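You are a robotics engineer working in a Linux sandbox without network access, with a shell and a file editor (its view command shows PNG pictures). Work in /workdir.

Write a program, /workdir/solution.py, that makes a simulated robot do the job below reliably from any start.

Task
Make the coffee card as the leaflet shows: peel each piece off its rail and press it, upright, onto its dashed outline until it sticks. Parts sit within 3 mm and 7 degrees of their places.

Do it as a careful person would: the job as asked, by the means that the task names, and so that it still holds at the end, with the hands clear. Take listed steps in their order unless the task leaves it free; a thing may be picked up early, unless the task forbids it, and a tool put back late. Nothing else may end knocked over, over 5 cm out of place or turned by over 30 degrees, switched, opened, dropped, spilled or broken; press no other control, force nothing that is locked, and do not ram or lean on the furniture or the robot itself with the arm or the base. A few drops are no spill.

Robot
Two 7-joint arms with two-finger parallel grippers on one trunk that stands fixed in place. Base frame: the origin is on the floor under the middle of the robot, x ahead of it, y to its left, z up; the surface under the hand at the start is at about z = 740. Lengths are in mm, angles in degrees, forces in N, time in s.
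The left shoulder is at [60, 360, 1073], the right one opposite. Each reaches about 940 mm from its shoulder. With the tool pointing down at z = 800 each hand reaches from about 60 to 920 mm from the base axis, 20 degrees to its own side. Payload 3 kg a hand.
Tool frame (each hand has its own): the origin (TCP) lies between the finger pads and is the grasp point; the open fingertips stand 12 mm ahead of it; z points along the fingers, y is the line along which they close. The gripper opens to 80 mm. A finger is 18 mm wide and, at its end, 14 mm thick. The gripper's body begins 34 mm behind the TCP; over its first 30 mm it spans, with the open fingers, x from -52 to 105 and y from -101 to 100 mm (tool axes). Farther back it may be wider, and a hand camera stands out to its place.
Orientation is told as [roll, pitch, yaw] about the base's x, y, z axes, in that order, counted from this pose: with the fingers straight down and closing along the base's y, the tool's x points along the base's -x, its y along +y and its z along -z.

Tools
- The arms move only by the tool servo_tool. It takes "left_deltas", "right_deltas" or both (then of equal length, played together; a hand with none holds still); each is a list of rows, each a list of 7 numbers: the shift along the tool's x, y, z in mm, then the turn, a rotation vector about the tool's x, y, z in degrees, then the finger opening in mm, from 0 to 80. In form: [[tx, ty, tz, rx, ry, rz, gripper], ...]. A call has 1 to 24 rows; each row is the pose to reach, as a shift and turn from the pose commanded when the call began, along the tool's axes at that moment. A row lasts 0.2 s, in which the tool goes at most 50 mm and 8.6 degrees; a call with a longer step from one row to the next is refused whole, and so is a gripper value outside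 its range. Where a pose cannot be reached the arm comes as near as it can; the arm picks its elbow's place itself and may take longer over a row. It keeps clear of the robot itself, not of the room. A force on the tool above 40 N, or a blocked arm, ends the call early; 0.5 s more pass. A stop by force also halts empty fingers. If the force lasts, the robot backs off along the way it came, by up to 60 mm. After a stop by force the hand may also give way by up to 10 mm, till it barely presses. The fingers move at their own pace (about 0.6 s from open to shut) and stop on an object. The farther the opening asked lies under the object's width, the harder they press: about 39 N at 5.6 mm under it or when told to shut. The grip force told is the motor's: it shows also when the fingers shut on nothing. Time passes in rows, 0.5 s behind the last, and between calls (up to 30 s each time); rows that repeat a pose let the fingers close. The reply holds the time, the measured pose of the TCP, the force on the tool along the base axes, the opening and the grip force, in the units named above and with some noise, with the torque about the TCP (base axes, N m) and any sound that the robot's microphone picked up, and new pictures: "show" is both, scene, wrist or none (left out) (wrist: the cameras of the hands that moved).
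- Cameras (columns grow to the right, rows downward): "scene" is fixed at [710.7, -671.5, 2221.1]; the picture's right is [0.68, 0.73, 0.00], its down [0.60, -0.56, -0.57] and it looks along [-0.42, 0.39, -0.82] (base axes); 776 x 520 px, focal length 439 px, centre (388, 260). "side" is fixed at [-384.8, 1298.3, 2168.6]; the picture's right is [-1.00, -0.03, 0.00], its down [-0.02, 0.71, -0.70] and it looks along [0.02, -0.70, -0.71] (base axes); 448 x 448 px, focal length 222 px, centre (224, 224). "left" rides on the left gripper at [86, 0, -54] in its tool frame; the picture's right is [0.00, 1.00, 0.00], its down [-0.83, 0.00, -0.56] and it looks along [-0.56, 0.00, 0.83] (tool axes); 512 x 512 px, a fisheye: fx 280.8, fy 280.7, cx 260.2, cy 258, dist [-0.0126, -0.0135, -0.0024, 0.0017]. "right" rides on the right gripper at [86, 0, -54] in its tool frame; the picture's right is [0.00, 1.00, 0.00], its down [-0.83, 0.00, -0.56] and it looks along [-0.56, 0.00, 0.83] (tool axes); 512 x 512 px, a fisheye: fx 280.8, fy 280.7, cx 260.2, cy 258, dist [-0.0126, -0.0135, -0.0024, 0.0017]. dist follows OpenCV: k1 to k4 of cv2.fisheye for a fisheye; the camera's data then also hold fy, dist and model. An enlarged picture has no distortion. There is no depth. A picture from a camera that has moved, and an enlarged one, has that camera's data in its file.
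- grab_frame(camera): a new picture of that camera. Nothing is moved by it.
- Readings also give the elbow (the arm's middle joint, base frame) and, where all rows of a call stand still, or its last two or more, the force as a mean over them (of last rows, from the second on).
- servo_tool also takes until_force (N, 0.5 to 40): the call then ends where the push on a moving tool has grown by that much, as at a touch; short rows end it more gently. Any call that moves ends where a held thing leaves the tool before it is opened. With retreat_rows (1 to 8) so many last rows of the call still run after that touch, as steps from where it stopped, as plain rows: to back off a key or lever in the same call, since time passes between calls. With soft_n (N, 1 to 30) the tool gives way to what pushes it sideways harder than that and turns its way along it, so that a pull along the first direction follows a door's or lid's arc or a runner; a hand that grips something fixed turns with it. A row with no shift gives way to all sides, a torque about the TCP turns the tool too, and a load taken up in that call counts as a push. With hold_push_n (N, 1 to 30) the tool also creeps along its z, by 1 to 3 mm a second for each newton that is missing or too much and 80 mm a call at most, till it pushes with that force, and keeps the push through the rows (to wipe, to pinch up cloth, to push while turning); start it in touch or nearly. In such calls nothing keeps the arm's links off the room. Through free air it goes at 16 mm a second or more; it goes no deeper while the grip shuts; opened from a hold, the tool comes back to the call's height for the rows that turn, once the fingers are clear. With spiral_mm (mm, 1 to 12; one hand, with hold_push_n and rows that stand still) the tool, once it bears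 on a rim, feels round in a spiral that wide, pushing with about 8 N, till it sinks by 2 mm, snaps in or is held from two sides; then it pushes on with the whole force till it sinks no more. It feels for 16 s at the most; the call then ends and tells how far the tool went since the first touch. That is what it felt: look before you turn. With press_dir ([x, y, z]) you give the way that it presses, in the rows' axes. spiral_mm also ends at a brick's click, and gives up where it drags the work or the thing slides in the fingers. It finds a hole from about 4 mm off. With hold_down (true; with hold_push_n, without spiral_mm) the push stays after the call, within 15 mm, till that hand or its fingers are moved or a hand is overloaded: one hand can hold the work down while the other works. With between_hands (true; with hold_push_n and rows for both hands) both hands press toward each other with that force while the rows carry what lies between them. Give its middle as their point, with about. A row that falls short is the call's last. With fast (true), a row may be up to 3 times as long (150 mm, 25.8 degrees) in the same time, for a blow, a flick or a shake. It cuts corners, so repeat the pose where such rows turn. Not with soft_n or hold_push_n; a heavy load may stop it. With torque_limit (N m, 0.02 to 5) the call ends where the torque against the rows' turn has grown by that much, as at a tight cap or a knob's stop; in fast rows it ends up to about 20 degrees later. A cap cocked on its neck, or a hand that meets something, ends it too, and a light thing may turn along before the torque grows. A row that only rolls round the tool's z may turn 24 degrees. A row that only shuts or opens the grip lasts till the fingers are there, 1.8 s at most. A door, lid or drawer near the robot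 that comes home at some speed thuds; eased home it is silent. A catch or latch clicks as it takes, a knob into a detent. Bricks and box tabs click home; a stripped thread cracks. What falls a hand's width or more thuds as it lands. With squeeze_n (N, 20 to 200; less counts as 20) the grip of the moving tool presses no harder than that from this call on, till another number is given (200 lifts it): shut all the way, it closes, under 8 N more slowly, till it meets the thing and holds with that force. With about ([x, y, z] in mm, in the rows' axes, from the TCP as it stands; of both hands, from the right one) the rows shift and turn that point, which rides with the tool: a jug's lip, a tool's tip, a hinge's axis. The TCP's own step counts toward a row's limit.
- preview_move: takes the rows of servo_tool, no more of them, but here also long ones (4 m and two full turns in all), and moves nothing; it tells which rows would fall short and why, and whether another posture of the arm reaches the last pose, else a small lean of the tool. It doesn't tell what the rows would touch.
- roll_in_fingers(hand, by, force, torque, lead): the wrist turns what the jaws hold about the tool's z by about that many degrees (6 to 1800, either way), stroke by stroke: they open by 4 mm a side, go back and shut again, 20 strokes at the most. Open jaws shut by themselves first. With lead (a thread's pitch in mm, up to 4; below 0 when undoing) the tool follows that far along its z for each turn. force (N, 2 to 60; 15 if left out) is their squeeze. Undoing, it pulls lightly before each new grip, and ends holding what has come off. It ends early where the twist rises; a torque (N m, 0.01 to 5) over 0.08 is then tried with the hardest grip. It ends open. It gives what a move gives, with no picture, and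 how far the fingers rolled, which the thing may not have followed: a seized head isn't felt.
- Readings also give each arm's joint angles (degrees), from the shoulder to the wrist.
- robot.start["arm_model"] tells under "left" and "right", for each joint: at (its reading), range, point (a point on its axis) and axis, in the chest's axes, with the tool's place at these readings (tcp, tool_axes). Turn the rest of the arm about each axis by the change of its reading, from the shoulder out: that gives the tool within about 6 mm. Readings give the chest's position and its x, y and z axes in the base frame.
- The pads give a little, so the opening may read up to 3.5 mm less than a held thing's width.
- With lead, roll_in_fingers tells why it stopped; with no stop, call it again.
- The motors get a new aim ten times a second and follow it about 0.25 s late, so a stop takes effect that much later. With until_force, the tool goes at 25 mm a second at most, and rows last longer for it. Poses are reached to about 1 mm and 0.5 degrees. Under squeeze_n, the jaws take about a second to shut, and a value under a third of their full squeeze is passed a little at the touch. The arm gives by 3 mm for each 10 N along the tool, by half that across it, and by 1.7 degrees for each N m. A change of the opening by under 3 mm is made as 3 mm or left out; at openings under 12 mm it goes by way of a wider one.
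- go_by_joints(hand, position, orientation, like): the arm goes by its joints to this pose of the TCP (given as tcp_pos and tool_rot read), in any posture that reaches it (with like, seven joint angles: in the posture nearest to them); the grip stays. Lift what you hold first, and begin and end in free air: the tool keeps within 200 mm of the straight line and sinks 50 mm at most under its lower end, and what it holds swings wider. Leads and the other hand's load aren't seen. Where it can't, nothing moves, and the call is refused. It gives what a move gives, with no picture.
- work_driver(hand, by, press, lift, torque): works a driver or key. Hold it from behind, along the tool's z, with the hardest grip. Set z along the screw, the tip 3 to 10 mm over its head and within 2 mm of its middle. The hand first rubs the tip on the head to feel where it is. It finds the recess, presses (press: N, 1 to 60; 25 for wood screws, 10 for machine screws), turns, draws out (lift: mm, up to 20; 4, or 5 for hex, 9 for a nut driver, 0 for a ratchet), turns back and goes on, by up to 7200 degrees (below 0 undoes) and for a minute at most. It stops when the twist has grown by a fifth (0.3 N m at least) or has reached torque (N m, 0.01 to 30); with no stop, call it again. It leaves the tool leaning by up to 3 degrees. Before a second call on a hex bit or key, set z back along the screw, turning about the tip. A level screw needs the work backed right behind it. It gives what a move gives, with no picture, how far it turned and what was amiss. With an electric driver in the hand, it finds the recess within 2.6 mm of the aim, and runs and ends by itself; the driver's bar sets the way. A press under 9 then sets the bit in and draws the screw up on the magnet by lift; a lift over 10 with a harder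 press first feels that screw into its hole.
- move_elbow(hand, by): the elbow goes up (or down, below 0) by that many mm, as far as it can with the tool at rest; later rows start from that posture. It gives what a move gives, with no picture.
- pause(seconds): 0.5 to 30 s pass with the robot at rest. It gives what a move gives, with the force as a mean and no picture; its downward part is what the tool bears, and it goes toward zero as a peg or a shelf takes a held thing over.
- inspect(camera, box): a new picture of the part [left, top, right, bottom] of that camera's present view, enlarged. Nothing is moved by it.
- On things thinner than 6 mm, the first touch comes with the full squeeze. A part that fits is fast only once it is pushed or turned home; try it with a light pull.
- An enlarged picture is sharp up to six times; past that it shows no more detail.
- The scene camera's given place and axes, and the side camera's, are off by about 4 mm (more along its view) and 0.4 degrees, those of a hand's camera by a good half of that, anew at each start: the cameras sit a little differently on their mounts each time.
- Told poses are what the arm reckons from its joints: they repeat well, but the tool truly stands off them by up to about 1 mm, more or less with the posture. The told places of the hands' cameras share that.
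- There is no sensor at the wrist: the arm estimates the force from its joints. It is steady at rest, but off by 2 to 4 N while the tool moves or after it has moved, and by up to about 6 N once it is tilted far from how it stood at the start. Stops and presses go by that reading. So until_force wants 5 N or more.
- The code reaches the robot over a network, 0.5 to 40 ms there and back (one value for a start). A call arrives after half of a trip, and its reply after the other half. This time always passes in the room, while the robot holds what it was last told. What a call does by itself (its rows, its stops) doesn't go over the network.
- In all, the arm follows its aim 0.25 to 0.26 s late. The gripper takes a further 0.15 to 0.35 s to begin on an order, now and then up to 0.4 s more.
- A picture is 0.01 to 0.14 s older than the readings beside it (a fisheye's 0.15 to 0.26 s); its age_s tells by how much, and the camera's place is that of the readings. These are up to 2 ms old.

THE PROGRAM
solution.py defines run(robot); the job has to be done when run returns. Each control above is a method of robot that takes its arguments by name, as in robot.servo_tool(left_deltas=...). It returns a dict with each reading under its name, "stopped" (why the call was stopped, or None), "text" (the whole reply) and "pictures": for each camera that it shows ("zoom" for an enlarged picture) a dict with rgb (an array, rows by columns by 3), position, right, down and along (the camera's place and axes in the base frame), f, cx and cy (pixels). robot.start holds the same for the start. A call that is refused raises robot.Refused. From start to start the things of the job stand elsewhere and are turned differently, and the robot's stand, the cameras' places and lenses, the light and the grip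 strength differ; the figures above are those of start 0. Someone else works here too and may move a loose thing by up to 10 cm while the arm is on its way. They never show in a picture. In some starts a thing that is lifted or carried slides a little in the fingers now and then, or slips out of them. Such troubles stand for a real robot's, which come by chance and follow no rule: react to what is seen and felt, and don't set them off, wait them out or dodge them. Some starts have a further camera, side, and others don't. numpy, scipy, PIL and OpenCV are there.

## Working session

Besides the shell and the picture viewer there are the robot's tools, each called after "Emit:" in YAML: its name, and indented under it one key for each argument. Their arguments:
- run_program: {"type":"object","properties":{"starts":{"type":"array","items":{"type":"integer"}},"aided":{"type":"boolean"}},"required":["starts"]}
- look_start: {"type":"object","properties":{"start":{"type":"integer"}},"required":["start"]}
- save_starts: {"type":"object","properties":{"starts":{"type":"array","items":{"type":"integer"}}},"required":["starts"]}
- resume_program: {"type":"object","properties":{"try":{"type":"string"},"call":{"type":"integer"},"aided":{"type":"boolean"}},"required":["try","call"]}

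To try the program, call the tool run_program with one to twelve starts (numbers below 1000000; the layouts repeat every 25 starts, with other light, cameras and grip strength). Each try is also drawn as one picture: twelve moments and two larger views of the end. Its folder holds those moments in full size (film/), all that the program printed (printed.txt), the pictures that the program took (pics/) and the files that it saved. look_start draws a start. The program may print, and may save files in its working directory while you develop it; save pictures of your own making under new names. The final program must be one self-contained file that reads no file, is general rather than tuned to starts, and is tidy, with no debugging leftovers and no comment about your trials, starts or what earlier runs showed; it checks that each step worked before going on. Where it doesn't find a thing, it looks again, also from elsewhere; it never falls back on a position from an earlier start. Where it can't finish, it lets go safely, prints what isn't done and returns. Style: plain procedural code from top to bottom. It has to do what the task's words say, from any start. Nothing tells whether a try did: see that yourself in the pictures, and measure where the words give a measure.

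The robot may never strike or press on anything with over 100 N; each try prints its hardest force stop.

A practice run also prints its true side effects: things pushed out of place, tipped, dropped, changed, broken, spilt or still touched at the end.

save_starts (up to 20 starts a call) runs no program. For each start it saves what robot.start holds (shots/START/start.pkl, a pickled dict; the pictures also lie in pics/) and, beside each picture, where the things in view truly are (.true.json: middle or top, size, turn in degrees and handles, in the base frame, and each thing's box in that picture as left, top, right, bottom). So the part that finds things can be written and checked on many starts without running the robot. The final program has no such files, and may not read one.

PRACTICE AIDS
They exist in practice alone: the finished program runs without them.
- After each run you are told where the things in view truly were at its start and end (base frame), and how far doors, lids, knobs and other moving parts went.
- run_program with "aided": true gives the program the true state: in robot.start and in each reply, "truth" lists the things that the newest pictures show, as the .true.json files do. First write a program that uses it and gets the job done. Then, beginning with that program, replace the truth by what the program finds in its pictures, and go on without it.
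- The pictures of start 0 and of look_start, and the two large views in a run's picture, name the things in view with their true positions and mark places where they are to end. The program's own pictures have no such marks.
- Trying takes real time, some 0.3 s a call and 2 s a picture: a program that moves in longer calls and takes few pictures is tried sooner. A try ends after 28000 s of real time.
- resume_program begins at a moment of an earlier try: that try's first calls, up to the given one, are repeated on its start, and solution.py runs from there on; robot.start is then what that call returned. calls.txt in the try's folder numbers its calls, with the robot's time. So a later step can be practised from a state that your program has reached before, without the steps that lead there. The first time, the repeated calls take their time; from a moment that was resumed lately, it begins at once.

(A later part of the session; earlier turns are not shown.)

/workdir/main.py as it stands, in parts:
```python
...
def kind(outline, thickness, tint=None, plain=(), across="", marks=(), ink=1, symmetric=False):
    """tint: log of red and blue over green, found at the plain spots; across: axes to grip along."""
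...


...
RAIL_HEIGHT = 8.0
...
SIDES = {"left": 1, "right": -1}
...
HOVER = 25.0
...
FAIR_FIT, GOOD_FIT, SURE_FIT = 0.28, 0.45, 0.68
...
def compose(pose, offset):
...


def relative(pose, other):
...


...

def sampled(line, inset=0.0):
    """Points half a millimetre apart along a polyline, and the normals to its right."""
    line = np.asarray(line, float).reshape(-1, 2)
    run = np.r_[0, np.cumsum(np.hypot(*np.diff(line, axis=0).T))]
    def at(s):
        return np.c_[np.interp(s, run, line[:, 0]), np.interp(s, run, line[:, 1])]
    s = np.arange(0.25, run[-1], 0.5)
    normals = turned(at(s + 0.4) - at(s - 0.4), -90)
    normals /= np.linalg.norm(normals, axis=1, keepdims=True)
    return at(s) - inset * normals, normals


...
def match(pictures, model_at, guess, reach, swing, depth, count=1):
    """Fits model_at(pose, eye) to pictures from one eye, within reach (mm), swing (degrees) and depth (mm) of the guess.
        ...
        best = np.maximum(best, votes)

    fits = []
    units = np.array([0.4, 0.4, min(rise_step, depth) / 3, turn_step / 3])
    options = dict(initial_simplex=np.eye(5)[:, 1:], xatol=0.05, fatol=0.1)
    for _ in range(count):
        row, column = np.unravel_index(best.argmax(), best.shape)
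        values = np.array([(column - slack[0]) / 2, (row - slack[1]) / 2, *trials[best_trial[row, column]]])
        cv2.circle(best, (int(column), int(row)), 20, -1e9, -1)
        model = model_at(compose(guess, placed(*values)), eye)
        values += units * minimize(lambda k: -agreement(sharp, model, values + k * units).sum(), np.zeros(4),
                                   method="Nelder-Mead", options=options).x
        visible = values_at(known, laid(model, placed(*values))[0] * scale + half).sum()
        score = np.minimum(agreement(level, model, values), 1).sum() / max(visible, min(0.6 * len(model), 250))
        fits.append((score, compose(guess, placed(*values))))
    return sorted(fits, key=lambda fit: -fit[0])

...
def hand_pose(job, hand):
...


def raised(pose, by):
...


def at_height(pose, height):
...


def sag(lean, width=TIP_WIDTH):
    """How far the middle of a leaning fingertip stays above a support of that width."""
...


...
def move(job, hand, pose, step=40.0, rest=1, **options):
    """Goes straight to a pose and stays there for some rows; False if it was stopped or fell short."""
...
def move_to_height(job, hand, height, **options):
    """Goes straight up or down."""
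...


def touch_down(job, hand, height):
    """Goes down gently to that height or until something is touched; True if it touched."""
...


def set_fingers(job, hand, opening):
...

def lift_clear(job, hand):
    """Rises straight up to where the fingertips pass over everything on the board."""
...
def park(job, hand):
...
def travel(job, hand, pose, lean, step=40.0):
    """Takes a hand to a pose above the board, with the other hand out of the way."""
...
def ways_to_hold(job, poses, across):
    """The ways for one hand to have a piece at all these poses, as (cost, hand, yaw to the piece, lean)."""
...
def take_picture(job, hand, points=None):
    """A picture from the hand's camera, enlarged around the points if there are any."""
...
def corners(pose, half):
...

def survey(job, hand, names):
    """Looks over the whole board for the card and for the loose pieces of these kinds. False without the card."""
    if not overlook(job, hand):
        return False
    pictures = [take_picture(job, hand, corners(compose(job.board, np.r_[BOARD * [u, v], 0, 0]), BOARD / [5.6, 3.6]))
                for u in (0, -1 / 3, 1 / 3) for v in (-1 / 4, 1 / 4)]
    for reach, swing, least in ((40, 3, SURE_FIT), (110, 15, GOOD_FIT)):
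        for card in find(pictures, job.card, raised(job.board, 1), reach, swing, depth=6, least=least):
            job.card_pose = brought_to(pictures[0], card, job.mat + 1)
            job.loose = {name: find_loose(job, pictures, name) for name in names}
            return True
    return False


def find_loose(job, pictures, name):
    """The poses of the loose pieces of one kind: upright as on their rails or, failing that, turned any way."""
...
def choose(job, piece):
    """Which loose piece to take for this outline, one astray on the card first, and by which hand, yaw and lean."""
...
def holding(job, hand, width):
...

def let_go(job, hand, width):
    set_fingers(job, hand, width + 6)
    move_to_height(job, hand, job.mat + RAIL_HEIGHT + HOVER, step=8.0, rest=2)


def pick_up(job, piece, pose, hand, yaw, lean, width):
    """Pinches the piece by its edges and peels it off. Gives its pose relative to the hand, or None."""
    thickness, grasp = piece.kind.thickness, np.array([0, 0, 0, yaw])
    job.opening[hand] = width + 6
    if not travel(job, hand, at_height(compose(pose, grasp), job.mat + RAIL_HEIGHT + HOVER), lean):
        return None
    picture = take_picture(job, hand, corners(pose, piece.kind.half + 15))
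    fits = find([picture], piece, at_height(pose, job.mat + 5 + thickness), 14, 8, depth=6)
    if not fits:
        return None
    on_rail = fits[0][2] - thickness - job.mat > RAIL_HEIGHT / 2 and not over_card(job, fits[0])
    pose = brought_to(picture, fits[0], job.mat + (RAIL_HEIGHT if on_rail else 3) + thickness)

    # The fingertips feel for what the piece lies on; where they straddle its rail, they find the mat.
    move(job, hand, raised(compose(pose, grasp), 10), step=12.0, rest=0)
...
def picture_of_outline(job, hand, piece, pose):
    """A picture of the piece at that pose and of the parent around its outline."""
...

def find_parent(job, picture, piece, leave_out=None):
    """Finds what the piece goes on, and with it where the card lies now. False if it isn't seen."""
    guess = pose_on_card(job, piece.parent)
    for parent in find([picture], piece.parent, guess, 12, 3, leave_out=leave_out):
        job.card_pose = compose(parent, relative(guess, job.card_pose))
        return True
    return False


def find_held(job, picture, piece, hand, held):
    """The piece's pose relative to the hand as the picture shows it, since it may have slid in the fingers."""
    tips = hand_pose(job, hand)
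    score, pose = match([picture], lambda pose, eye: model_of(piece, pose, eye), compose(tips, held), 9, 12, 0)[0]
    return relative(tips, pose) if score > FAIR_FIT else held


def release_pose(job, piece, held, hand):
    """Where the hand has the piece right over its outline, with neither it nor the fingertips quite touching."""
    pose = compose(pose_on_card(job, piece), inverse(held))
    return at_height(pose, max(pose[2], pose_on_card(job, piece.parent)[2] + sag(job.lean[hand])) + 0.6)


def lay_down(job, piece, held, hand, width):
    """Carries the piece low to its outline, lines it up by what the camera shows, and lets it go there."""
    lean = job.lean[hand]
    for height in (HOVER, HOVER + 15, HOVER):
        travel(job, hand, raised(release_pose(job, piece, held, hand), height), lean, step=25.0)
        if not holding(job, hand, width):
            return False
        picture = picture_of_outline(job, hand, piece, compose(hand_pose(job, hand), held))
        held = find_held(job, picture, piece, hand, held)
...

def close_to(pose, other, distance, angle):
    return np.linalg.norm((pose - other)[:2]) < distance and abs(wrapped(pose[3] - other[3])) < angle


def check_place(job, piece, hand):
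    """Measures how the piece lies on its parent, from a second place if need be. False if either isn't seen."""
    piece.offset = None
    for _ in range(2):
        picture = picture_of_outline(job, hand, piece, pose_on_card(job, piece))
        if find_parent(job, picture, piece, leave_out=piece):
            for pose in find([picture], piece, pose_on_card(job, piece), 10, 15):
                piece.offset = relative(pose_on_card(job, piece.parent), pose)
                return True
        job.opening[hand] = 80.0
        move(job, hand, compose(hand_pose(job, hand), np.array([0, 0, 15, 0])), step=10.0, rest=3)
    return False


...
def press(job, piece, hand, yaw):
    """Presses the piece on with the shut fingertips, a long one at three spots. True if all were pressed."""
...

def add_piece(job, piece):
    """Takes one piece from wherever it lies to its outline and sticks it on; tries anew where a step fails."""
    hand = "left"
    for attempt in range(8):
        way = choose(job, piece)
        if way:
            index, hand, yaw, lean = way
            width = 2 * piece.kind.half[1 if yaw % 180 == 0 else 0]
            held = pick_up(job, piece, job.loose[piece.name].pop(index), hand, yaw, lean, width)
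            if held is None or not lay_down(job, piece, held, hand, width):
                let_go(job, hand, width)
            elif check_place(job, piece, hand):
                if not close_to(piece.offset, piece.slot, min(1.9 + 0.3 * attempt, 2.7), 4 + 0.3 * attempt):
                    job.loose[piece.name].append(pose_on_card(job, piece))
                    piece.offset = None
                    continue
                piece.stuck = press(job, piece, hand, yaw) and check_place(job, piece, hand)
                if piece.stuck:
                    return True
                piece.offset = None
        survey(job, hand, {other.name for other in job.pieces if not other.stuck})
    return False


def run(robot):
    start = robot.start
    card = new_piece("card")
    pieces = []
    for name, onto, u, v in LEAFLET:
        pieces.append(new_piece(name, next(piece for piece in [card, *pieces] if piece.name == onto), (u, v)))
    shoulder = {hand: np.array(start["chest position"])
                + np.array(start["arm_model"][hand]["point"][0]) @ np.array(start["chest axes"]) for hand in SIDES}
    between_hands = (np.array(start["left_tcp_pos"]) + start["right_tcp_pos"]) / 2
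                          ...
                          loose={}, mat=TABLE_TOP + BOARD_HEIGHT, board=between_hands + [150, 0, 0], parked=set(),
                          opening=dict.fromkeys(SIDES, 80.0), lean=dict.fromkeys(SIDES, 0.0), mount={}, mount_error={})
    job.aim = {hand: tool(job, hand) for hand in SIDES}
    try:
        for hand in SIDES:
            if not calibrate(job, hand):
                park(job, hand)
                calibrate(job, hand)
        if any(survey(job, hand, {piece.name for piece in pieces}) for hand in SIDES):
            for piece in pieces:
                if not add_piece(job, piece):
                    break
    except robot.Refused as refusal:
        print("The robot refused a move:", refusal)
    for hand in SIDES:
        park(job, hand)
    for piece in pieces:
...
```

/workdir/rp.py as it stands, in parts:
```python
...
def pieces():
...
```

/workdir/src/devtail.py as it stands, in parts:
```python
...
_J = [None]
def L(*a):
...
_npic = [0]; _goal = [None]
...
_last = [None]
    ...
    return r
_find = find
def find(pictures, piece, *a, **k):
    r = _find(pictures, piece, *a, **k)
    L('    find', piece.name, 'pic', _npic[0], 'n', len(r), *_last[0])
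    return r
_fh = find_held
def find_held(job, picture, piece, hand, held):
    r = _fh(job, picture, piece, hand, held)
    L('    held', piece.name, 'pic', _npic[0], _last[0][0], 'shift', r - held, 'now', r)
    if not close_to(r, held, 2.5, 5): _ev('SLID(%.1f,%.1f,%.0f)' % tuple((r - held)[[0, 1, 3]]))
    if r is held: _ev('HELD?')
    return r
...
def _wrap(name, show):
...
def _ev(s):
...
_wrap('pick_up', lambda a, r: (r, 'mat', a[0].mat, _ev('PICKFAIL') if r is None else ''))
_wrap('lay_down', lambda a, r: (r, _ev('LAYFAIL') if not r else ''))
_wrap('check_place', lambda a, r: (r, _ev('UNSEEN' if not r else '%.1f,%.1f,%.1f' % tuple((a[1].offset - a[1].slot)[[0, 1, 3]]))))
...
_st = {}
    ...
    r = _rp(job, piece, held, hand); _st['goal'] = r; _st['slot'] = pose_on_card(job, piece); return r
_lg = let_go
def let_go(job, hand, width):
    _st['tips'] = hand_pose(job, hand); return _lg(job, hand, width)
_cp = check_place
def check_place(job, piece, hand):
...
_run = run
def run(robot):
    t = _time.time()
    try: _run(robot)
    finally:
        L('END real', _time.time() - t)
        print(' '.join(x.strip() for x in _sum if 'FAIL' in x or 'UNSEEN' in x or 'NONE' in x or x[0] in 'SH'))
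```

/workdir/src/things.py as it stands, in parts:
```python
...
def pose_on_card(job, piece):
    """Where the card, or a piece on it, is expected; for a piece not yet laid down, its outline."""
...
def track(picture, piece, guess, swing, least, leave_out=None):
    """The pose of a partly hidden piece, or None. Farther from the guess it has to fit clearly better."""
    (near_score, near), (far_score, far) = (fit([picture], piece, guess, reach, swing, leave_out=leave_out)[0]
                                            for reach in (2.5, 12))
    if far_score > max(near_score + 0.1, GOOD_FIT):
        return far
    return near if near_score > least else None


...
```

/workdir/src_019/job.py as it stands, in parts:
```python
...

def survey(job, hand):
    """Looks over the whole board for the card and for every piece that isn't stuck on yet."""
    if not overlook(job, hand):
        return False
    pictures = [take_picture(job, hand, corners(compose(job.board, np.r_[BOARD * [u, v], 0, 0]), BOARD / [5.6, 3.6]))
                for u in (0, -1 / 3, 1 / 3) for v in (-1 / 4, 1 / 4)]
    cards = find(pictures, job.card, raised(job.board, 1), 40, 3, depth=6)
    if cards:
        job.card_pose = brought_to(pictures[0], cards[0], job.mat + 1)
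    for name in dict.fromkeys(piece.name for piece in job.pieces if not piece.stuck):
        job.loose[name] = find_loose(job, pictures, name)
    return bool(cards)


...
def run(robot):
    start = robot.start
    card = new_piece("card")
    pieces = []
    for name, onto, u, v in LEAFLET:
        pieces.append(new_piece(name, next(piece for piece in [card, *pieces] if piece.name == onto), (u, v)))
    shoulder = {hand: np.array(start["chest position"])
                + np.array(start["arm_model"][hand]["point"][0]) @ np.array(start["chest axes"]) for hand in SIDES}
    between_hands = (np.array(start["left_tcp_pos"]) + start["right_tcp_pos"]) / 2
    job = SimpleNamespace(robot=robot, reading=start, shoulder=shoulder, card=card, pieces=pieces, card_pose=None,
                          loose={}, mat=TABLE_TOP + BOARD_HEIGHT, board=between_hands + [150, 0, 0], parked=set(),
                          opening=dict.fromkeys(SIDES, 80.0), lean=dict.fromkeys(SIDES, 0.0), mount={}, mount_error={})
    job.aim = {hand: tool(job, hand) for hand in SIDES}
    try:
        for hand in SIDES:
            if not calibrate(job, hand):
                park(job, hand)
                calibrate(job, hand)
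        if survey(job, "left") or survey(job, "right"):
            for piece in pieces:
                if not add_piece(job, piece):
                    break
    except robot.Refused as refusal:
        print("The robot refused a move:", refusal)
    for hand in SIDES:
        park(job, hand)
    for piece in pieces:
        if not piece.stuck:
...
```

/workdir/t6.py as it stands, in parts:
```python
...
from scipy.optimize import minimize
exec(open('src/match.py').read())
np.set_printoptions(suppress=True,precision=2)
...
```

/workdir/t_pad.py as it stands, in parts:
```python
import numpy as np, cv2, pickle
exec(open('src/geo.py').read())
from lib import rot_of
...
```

```bash
cd /workdir && python3 - <<'E'
def sub(path,old,new):
    s=open(path).read(); assert s.count(old)==1,(path,old,s.count(old)); open(path,'w').write(s.replace(old,new))
def between(path,a,b,new):
    s=open(path).read(); i=s.index(a); j=s.index(b,i+1); open(path,'w').write(s[:i]+new+s[j:])
sub('src/match.py','cv2.circle(best, (int(column), int(row)), 20, -1e9, -1)','cv2.circle(best, (int(column), int(row)), int(min(20, slack.max() // 2)), -1e9, -1)')
sub('src/things.py','''    (near_score, near), (far_score, far) = (fit([picture], piece, guess, reach, swing, leave_out=leave_out)[0]
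                                            for reach in (2.5, 12))
''','''    near_score, near = fit([picture], piece, guess, 2.5, swing, leave_out=leave_out)[0]
    far_score, far = fit([picture], piece, guess, 12, swing, count=3, leave_out=leave_out)[0]
''')
sub('src/job.py','''        for card in find(pictures, job.card, raised(job.board, 1), reach, swing, depth=6, least=least):
            job.card_pose''','''        score, card = fit(pictures, job.card, raised(job.board, 1), reach, swing, depth=6, count=2)[0]
        if score > least:
            job.card_pose''')
sub('src/job.py','def survey(job, hand, names):\n    """Looks over the whole board for the card and for the loose pieces of these kinds. False without the card."""',
 'def survey(job, hand):\n    """Looks over the whole board for the card and for every piece that isn\'t stuck on yet. False without the card."""')
sub('src/job.py','''            job.loose = {name: find_loose(job, pictures, name) for name in names}
''','''            names = {piece.name for piece in job.pieces if not piece.stuck}
            job.loose = {name: find_loose(job, pictures, name) for name in names}
''')
between('src/job.py','def pick_up(','    picture = take_picture(job, hand, corners(pose, piece.kind.half + 15))','''def hover(job, hand, pose, yaw, lean, width):
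    """Brings the open fingers over a piece, ready to take it."""
    job.opening[hand] = width + 6
    return travel(job, hand, at_height(pose + [0, 0, 0, yaw], job.mat + RAIL_HEIGHT + HOVER), lean)


def pick_up(job, piece, pose, hand, yaw, width):
    """Pinches the piece by its edges and peels it off. Gives its pose relative to the hand, or None."""
    thickness, grasp, lean = piece.kind.thickness, np.array([0, 0, 0, yaw]), job.lean[hand]
''')
between('src/job.py','def find_parent(','def release_pose','''def find_parent(job, picture, piece, leave_out=None):
    """Finds what the piece goes on, and with it where the card lies now. False if it isn't seen."""
    guess = pose_on_card(job, piece.parent)
    parent = track(picture, piece.parent, guess, 3, GOOD_FIT, leave_out)
    if parent is not None:
        job.card_pose = compose(parent, relative(guess, job.card_pose))
    return parent is not None


def find_held(job, picture, piece, hand, held):
    """The piece's pose relative to the hand, as it may have slid. Marks what the piece hides in the picture."""
    tips = hand_pose(job, hand)
    pose = track(picture, piece, compose(tips, held), 12, FAIR_FIT)
    held = held if pose is None else relative(tips, pose)
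    picture["blind"].append((raised(compose(tips, held), -1.5), -piece.kind.half - 3, piece.kind.half + 3))
    return held


''')
between('src/job.py','def lay_down(','def close_to','''def line_up(job, piece, held, hand, width):
    """Carries the piece low to its outline and looks at both; for a card that has moved it looks from higher up.

    Gives the piece's pose relative to the hand, or None if it slipped out or was put back for want of the outline.
    """
    origin = hand_pose(job, hand)
    for height in (HOVER, HOVER + 15, 5 * HOVER, HOVER):
        travel(job, hand, raised(release_pose(job, piece, held, hand), height), job.lean[hand], step=25.0)
        if not holding(job, hand, width):
            return None
        if height < 2 * HOVER:
            picture = picture_of_outline(job, hand, piece, compose(hand_pose(job, hand), held))
            held = find_held(job, picture, piece, hand, held)
            if find_parent(job, picture, piece):
                return held
        else:
            picture = take_picture(job, hand)
            find_held(job, picture, piece, hand, held)
            score, card = fit([picture], job.card, pose_on_card(job, job.card), 120, 15, count=5)[0]
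            job.card_pose = card if score > GOOD_FIT else job.card_pose
    travel(job, hand, origin, job.lean[hand], step=25.0)
    touch_down(job, hand, job.mat + RAIL_HEIGHT / 2)
    return None


def lay_down(job, piece, held, hand, width):
    """Lowers the piece, makes sure that it hasn't slid in the fingers, and sets it on its outline."""
    move(job, hand, raised(release_pose(job, piece, held, hand), 14), step=8.0, rest=0)
    for _ in range(3):
        move(job, hand, raised(release_pose(job, piece, held, hand), 3.5), step=4.0, rest=2)
        if not holding(job, hand, width):
            return False
        picture = take_picture(job, hand, corners(compose(hand_pose(job, hand), held), piece.kind.half + 12))
        now = find_held(job, picture, piece, hand, held)
        if close_to(now, held, 1.2, 3):
            break
        held = now
    move(job, hand, release_pose(job, piece, held, hand), step=1.2, rest=0, until_force=5.5)
    return True


def transfer(job, piece, pose, hand, yaw, width):
    """Takes the piece from where it lies to its outline. The fingers end open and clear, whatever happens."""
    held = pick_up(job, piece, pose, hand, yaw, width)
    if held is not None:
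        held = line_up(job, piece, held, hand, width)
    laid = held is not None and lay_down(job, piece, held, hand, width)
    set_fingers(job, hand, width + 6)
    move_to_height(job, hand, job.mat + RAIL_HEIGHT + HOVER, step=8.0, rest=2)
    return laid


''')
between('src/job.py','def let_go(','def hover','')
s=open('src/job.py').read(); i=s.index('def close_to'); j=s.index('def check_place'); ct=s[i:j]; open('src/job.py','w').write(s[:i]+s[j:])
sub('src/geo.py','def sampled(',ct+'def sampled(')
between('src/job.py','def add_piece(','def run(','''def add_piece(job, piece):
    """Gets one piece onto its outline and sticks it on; where a step fails, looks over the board and tries anew."""
    hand, lies_off = "left", False
    for attempt in range(8):
        way, seen = choose(job, piece), False
        if way:
            index, hand, yaw, lean = way
            pose = job.loose[piece.name].pop(index)
            width = 2 * piece.kind.half[1 if yaw % 180 == 0 else 0]
            there = not lies_off and close_to(pose, pose_on_card(job, piece), 6, 10)
            seen = (hover(job, hand, pose, yaw, lean, width)
                    and (there or transfer(job, piece, pose, hand, yaw, width)) and check_place(job, piece, hand))
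        lies_off = seen and not close_to(piece.offset, piece.slot, min(1.9 + 0.3 * attempt, 2.7), 4 + 0.3 * attempt)
        if lies_off:
            job.loose[piece.name].append(pose_on_card(job, piece))
        elif seen and press(job, piece, hand, yaw) and check_place(job, piece, hand):
            piece.stuck = True
            return True
        else:
            survey(job, hand)
        piece.offset = None
    return False


''')
sub('src/job.py','if any(survey(job, hand, {piece.name for piece in pieces}) for hand in SIDES):','if survey(job, "left") or survey(job, "right"):')

d=open('src/devtail.py').read()
d=d.replace('''_find = find
def find(pictures, piece, *a, **k):
    r = _find(pictures, piece, *a, **k)
    L('    find', piece.name, 'pic', _npic[0], 'n', len(r), *_last[0])
    return r
''','''_fit = fit
def fit(pictures, piece, *a, **k):
    r = _fit(pictures, piece, *a, **k)
    L('    fit', piece.name, 'pic', _npic[0], *_last[0])
    return r
_ll = looks_like
def looks_like(pictures, piece, pose):
    r = _ll(pictures, piece, pose)
    if not r and len(pictures) == 1: L('    colour rejected', piece.name)
    return r
''')
d=d.replace("_last[0][0], 'shift'","'shift'").replace("(r - held)[[0, 1, 3]]","relative(held, r)[[0, 1, 3]]")
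d=d.replace("_wrap('lay_down',","_wrap('line_up', lambda a, r: (r, _ev('LINEFAIL') if r is None else ''))\n_wrap('lay_down',")
d=d.replace('''_lg = let_go
def let_go(job, hand, width):
    _st['tips'] = hand_pose(job, hand); return _lg(job, hand, width)
''','''_ld = lay_down
def lay_down(job, piece, held, hand, width):
    r = _ld(job, piece, held, hand, width); _st['tips'] = hand_pose(job, hand) if r else None; return r
''')
d=d.replace("    try: _run(robot)\n","    try:\n        _run(robot)\n        if 'after' in globals(): after(_J[0])\n")
open('src/devtail.py','w').write(d)
E
cat > src/lifttail.py <<'E'


def after(job):
    if not all(p.stuck for p in job.pieces): return
    out = []
    for piece in (job.pieces[11], job.pieces[5], job.pieces[8], job.pieces[6]):
        pose = pose_on_card(job, piece)
        cost, hand, yaw, lean = min(ways_to_hold(job, [pose], piece.kind.across))
        width = 2 * piece.kind.half[1 if yaw % 180 == 0 else 0]
        hover(job, hand, pose, yaw, lean, width); _cp(job, piece, hand); pose = pose_on_card(job, piece)
        g = compose(pose, np.array([0, 0, -piece.kind.thickness + 0.6 + sag(lean), yaw]))
        move(job, hand, raised(g, 10), step=10.); move(job, hand, g, step=2., until_force=8)
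        set_fingers(job, hand, width + 2); set_fingers(job, hand, width - 2)
        res = []
        for up in (0, 4):
            move(job, hand, raised(g, up), step=1., rest=3)
            picture = take_picture(job, hand, corners(pose, piece.kind.half + 45))
            top = piece.parent if piece.name != 'heart' else piece.parent.parent
            sc, p = fit([picture], top, pose_on_card(job, top), 10, 3, leave_out=piece)[0]
            res.append(p)
        out.append('%s %.1f(%.2f) gap %.0f' % (piece.name, np.linalg.norm((res[1] - res[0])[:2]), sc, job.reading[hand + '_finger_gap']))
        move(job, hand, g, step=1., rest=1); set_fingers(job, hand, width + 6); lift_clear(job, hand)
    for hand in SIDES: park(job, hand)
    print('LIFT', '; '.join(out))
E
sh build.sh devtail lifttail; sed -n '/^def add_piece/,/^def run/p' main.py
```

```text
def add_piece(job, piece):
    """Gets one piece onto its outline and sticks it on; where a step fails, looks over the board and tries anew."""
    hand, lies_off = "left", False
    for attempt in range(8):
        way, seen = choose(job, piece), False
        if way:
            index, hand, yaw, lean = way
            pose = job.loose[piece.name].pop(index)
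            width = 2 * piece.kind.half[1 if yaw % 180 == 0 else 0]
            there = not lies_off and close_to(pose, pose_on_card(job, piece), 6, 10)
            seen = (hover(job, hand, pose, yaw, lean, width)
                    and (there or transfer(job, piece, pose, hand, yaw, width)) and check_place(job, piece, hand))
        lies_off = seen and not close_to(piece.offset, piece.slot, min(1.9 + 0.3 * attempt, 2.7), 4 + 0.3 * attempt)
        if lies_off:
            job.loose[piece.name].append(pose_on_card(job, piece))
        elif seen and press(job, piece, hand, yaw) and check_place(job, piece, hand):
            piece.stuck = True
            return True
        else:
            survey(job, hand)
        piece.offset = None
    return False


def run(robot):
```

Emit:
run_program:
  starts: [1,2,14,24,5,7]

```text
start 1: the program ran to its end; ended at 753 s after 541 calls; force stops 0; side effects: none; picture: runs/021_start1/film.png
truly, at the start (base frame, mm): tan ribbed panel middle [680.0, 385.0, 760.0], turned -90.0 degrees; white lower panel middle [585.0, 385.0, 760.0], turned -90.0 degrees; red cup cutout middle [595.0, -65.0, 761.0], turned -90.0 degrees; steam cutout middle [680.0, -66.0, 761.0], turned -90.0 degrees; small heart cutout middle [760.0, -65.0, 761.0], turned -90.0 degrees; teal cup cutout middle [595.0, -120.0, 761.0], turned -90.0 degrees; steam cutout middle [680.0, -121.0, 761.0], turned -90.0 degrees; small heart cutout middle [760.0, -120.0, 761.0], turned -90.0 degrees; yellow cup cutout middle [595.0, -10.0, 761.0], turned -90.0 degrees; steam cutout middle [680.0, -11.0, 761.0], turned -90.0 degrees; oval coffee label middle [770.0, 430.0, 761.0], turned -90.0 degrees; pink greeting banner middle [770.0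, 340.0, 761.0], turned -90.0 degrees; large brown card middle [680.0, 160.0, 751.0], turned -90.0 degrees; green project board middle [680.0, 160.0, 749.0], turned -90.0 degrees
truly, at the end (base frame, mm): tan ribbed panel middle [716.0, 161.0, 753.0], turned -90.0 degrees; white lower panel middle [656.0, 162.0, 753.0], turned -90.0 degrees; red cup cutout middle [661.0, 227.0, 755.0], turned -90.0 degrees; steam cutout middle [706.0, 134.0, 755.0], turned -93.0 degrees; small heart cutout middle [661.0, 99.0, 758.0], turned -89.0 degrees; teal cup cutout middle [661.0, 134.0, 755.0], turned -90.0 degrees; steam cutout middle [707.0, 97.0, 755.0], turned -90.0 degrees; small heart cutout middle [660.0, 137.0, 758.0], turned -91.0 degrees; yellow cup cutout middle [661.0, 97.0, 755.0], turned -90.0 degrees; steam cutout middle [708.0, 227.0, 755.0], turned -90.0 degrees; small heart cutout middle [661.0, 230.0, 758.0], turned -89.0 degrees; oval coffee label middle [661.0, 180.0, 755.0], turned -90.0 degrees; pink greeting banner middle [728.0, 181.0, 755.0], turned -89.0 degrees; stamped yellow t-shirt middle [532.0, -780.0, 742.0], its own corners (two of the hem, then the upper outer ends) [[300.0, -613.0, 742.0], [300.0, -946.0, 742.0], [646.0, -1032.0, 743.0], [646.0, -527.0, 743.0]], the middle of its top edge [734.0, -780.0, 742.0], 100% lying open
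LIFT heart 0.3(0.69) gap 11; banner 0.1(0.91) gap 15; steam 2.7(0.65) gap 13; oval 0.0(0.63) gap 25
S LINEFAIL S

start 2: the program ran to its end; ended at 675 s after 469 calls; force stops 0; side effects: none; picture: runs/021_start2/film.png
truly, at the start (base frame, mm): tan ribbed panel middle [680.0, 285.0, 760.0], turned -90.0 degrees; white lower panel middle [585.0, 285.0, 760.0], turned -90.0 degrees; red cup cutout middle [595.0, -165.0, 761.0], turned -90.0 degrees; steam cutout middle [680.0, -166.0, 761.0], turned -90.0 degrees; teal cup cutout middle [595.0, -220.0, 761.0], turned -90.0 degrees; steam cutout middle [680.0, -221.0, 761.0], turned -90.0 degrees; yellow cup cutout middle [595.0, -110.0, 761.0], turned -90.0 degrees; steam cutout middle [680.0, -111.0, 761.0], turned -90.0 degrees; oval coffee label middle [770.0, 330.0, 761.0], turned -90.0 degrees; pink greeting banner middle [770.0, 240.0, 761.0], turned -90.0 degrees; large brown card middle [680.0, 60.0, 751.0], turned -90.0 degrees; green project board middle [680.0, 60.0, 749.0], turned -90.0 degrees
truly, at the end (base frame, mm): tan ribbed panel middle [708.0, 61.0, 753.0], turned -90.0 degrees; white lower panel middle [647.0, 61.0, 753.0], turned -90.0 degrees; red cup cutout middle [653.0, 126.0, 755.0], turned -90.0 degrees; steam cutout middle [700.0, -3.0, 755.0], turned -90.0 degrees; small heart cutout middle [651.0, -2.0, 758.0], turned -90.0 degrees; teal cup cutout middle [652.0, 33.0, 755.0], turned -90.0 degrees; steam cutout middle [700.0, 34.0, 755.0], turned -90.0 degrees; small heart cutout middle [652.0, 35.0, 758.0], turned -89.0 degrees; yellow cup cutout middle [652.0, -4.0, 755.0], turned -90.0 degrees; steam cutout middle [700.0, 128.0, 755.0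], turned -90.0 degrees; small heart cutout middle [653.0, 128.0, 758.0], turned -90.0 degrees; oval coffee label middle [651.0, 79.0, 755.0], turned -90.0 degrees; pink greeting banner middle [720.0, 80.0, 755.0], turned -91.0 degrees
LIFT heart 0.4(0.62) gap 10; banner 0.5(0.70) gap 14; steam 4.7(0.56) gap 14; oval 0.8(0.50) gap 25
S

start 14: the program ran to its end; ended at 685 s after 473 calls; force stops 0; side effects: none; picture: runs/021_start14/film.png
truly, at the start (base frame, mm): tan ribbed panel middle [730.0, 285.0, 760.0], turned -90.0 degrees; white lower panel middle [635.0, 285.0, 760.0], turned -90.0 degrees; red cup cutout middle [645.0, -165.0, 761.0], turned -90.0 degrees; steam cutout middle [730.0, -165.0, 761.0], turned -90.0 degrees; small heart cutout middle [810.0, -165.0, 761.0], turned -90.0 degrees; teal cup cutout middle [645.0, -220.0, 761.0], turned -90.0 degrees; steam cutout middle [730.0, -220.0, 761.0], turned -90.0 degrees; small heart cutout middle [810.0, -220.0, 761.0], turned -90.0 degrees; yellow cup cutout middle [645.0, -110.0, 761.0], turned -90.0 degrees; steam cutout middle [730.0, -110.0, 761.0], turned -90.0 degrees; small heart cutout middle [810.0, -110.0, 761.0], turned -90.0 degrees; oval coffee label middle [820.0, 330.0, 761.0], turned -90.0 degrees; pink greeting banner middle [820.0, 240.0, 761.0], turned -90.0 degrees; large brown card middle [730.0, 60.0, 751.0], turned -90.0 degrees; green project board middle [730.0, 60.0, 749.0], turned -90.0 degrees
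truly, at the end (base frame, mm): tan ribbed panel middle [763.0, 62.0, 753.0], turned -91.0 degrees; white lower panel middle [701.0, 62.0, 753.0], turned -90.0 degrees; red cup cutout middle [708.0, 127.0, 755.0], turned -90.0 degrees; steam cutout middle [753.0, 36.0, 755.0], turned -100.0 degrees; small heart cutout middle [705.0, -1.0, 758.0], turned -91.0 degrees; teal cup cutout middle [706.0, 33.0, 755.0], turned -91.0 degrees; steam cutout middle [753.0, -1.0, 755.0], turned -90.0 degrees; small heart cutout middle [705.0, 34.0, 758.0], turned -92.0 degrees; yellow cup cutout middle [707.0, -3.0, 755.0], turned -90.0 degrees; steam cutout middle [755.0, 128.0, 755.0], turned -91.0 degrees; small heart cutout middle [707.0, 129.0, 758.0], turned -91.0 degrees; oval coffee label middle [708.0, 81.0, 755.0], turned -90.0 degrees; pink greeting banner middle [775.0, 82.0, 755.0], turned -91.0 degrees
LIFT heart 0.1(0.78) gap 11; banner 0.1(0.91) gap 15; steam 3.2(0.69) gap 14; oval 0.3(0.61) gap 25
S SLID(-0.2,-0.6,-6) SLID(-1.3,-0.4,-7)

start 24: the program ran to its end; ended at 652 s after 464 calls; force stops 0; side effects: none; picture: runs/021_start24/film.png
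truly, at the start (base frame, mm): tan ribbed panel middle [680.0, 385.0, 760.0], turned -90.0 degrees; white lower panel middle [585.0, 385.0, 760.0], turned -90.0 degrees; red cup cutout middle [595.0, -65.0, 761.0], turned -90.0 degrees; steam cutout middle [680.0, -66.0, 761.0], turned -90.0 degrees; teal cup cutout middle [595.0, -120.0, 761.0], turned -90.0 degrees; steam cutout middle [680.0, -121.0, 761.0], turned -90.0 degrees; yellow cup cutout middle [595.0, -10.0, 761.0], turned -90.0 degrees; steam cutout middle [680.0, -11.0, 761.0], turned -90.0 degrees; oval coffee label middle [770.0, 430.0, 761.0], turned -90.0 degrees; pink greeting banner middle [770.0, 340.0, 761.0], turned -90.0 degrees; stamped yellow t-shirt middle [532.0, -780.0, 742.0], its own corners (two of the hem, then the upper outer ends) [[300.0, -613.0, 742.0], [300.0, -946.0, 742.0], [646.0, -1032.0, 743.0], [646.0, -527.0, 743.0]], the middle of its top edge [734.0, -780.0, 742.0], 100% lying open; large brown card middle [680.0, 160.0, 751.0], turned -90.0 degrees; green project board middle [680.0, 160.0, 749.0], turned -90.0 degrees
truly, at the end (base frame, mm): tan ribbed panel middle [708.0, 162.0, 753.0], turned -90.0 degrees; white lower panel middle [646.0, 161.0, 753.0], turned -90.0 degrees; red cup cutout middle [652.0, 226.0, 755.0], turned -90.0 degrees; steam cutout middle [699.0, 134.0, 755.0], turned -94.0 degrees; small heart cutout middle [652.0, 98.0, 758.0], turned -90.0 degrees; teal cup cutout middle [652.0, 133.0, 755.0], turned -90.0 degrees; steam cutout middle [700.0, 98.0, 755.0], turned -90.0 degrees; small heart cutout middle [651.0, 135.0, 758.0], turned -90.0 degrees; yellow cup cutout middle [652.0, 96.0, 755.0], turned -90.0 degrees; steam cutout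 middle [699.0, 228.0, 755.0], turned -91.0 degrees; small heart cutout middle [653.0, 228.0, 758.0], turned -91.0 degrees; oval coffee label middle [652.0, 180.0, 755.0], turned -90.0 degrees; pink greeting banner middle [719.0, 181.0, 755.0], turned -90.0 degrees; stamped yellow t-shirt middle [532.0, -780.0, 742.0], its own corners (two of the hem, then the upper outer ends) [[300.0, -613.0, 742.0], [300.0, -946.0, 742.0], [646.0, -1032.0, 743.0], [646.0, -527.0, 743.0]], the middle of its top edge [734.0, -780.0, 742.0], 100% lying open
LIFT heart 0.2(0.75) gap 11; banner 0.0(0.92) gap 15; steam 4.6(0.80) gap 13; oval 0.4(0.68) gap 25
S

start 5: the program ran to its end; ended at 665 s after 468 calls; force stops 0; side effects: none; picture: runs/021_start5/film.png
truly, at the start (base frame, mm): tan ribbed panel middle [680.0, 285.0, 760.0], turned -90.0 degrees; white lower panel middle [585.0, 285.0, 760.0], turned -90.0 degrees; red cup cutout middle [595.0, -165.0, 761.0], turned -90.0 degrees; steam cutout middle [680.0, -166.0, 761.0], turned -90.0 degrees; teal cup cutout middle [595.0, -220.0, 761.0], turned -90.0 degrees; steam cutout middle [680.0, -221.0, 761.0], turned -90.0 degrees; yellow cup cutout middle [595.0, -110.0, 761.0], turned -90.0 degrees; steam cutout middle [680.0, -111.0, 761.0], turned -90.0 degrees; oval coffee label middle [770.0, 330.0, 761.0], turned -90.0 degrees; pink greeting banner middle [770.0, 240.0, 761.0], turned -90.0 degrees; large brown card middle [680.0, 60.0, 751.0], turned -90.0 degrees; green project board middle [680.0, 60.0, 749.0], turned -90.0 degrees
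truly, at the end (base frame, mm): tan ribbed panel middle [715.0, 60.0, 753.0], turned -91.0 degrees; white lower panel middle [651.0, 60.0, 753.0], turned -91.0 degrees; red cup cutout middle [658.0, 125.0, 755.0], turned -91.0 degrees; steam cutout middle [705.0, -4.0, 755.0], turned -90.0 degrees; small heart cutout middle [656.0, -3.0, 758.0], turned -91.0 degrees; teal cup cutout middle [656.0, 31.0, 755.0], turned -91.0 degrees; steam cutout middle [705.0, 33.0, 755.0], turned -93.0 degrees; small heart cutout middle [656.0, 34.0, 758.0], turned -89.0 degrees; yellow cup cutout middle [656.0, -5.0, 755.0], turned -91.0 degrees; steam cutout middle [707.0, 126.0, 755.0], turned -91.0 degrees; small heart cutout middle [657.0, 127.0, 758.0], turned -90.0 degrees; oval coffee label middle [657.0, 79.0, 755.0], turned -90.0 degrees; pink greeting banner middle [727.0, 80.0, 755.0], turned -90.0 degrees
LIFT heart 0.4(0.70) gap 11; banner 0.4(0.94) gap 15; steam 0.3(0.83) gap 13; oval 0.0(0.68) gap 25
S

start 7: the program ran to its end; ended at 698 s after 485 calls; force stops 0; side effects: none; picture: runs/021_start7/film.png
truly, at the start (base frame, mm): tan ribbed panel middle [730.0, 385.0, 760.0], turned -90.0 degrees; white lower panel middle [635.0, 385.0, 760.0], turned -90.0 degrees; red cup cutout middle [645.0, -65.0, 761.0], turned -90.0 degrees; steam cutout middle [730.0, -65.0, 761.0], turned -90.0 degrees; teal cup cutout middle [645.0, -120.0, 761.0], turned -90.0 degrees; steam cutout middle [730.0, -120.0, 761.0], turned -90.0 degrees; yellow cup cutout middle [645.0, -10.0, 761.0], turned -90.0 degrees; steam cutout middle [730.0, -10.0, 761.0], turned -90.0 degrees; oval coffee label middle [820.0, 430.0, 761.0], turned -90.0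 degrees; pink greeting banner middle [820.0, 340.0, 761.0], turned -90.0 degrees; large brown card middle [730.0, 160.0, 751.0], turned -90.0 degrees; green project board middle [730.0, 160.0, 749.0], turned -90.0 degrees
truly, at the end (base frame, mm): tan ribbed panel middle [759.0, 161.0, 753.0], turned -90.0 degrees; white lower panel middle [697.0, 162.0, 753.0], turned -90.0 degrees; red cup cutout middle [703.0, 228.0, 755.0], turned -91.0 degrees; steam cutout middle [750.0, 134.0, 755.0], turned -94.0 degrees; small heart cutout middle [702.0, 99.0, 758.0], turned -90.0 degrees; teal cup cutout middle [703.0, 133.0, 755.0], turned -91.0 degrees; steam cutout middle [750.0, 97.0, 755.0], turned -90.0 degrees; small heart cutout middle [702.0, 136.0, 758.0], turned -90.0 degrees; yellow cup cutout middle [702.0, 97.0, 755.0], turned -91.0 degrees; steam cutout middle [750.0, 228.0, 755.0], turned -90.0 degrees; small heart cutout middle [702.0, 230.0, 758.0], turned -89.0 degrees; oval coffee label middle [702.0, 181.0, 755.0], turned -90.0 degrees; pink greeting banner middle [771.0, 180.0, 755.0], turned -90.0 degrees; stamped yellow t-shirt middle [582.0, -780.0, 742.0], its own corners (two of the hem, then the upper outer ends) [[350.0, -613.0, 742.0], [350.0, -946.0, 742.0], [696.0, -1032.0, 743.0], [696.0, -527.0, 743.0]], the middle of its top edge [784.0, -780.0, 742.0], 100% lying open
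LIFT heart 0.2(0.78) gap 11; banner 0.2(0.93) gap 15; steam 0.4(0.84) gap 13; oval 0.5(0.65) gap 25
S PICKFAIL S SLID(0.2,-1.4,10)
```

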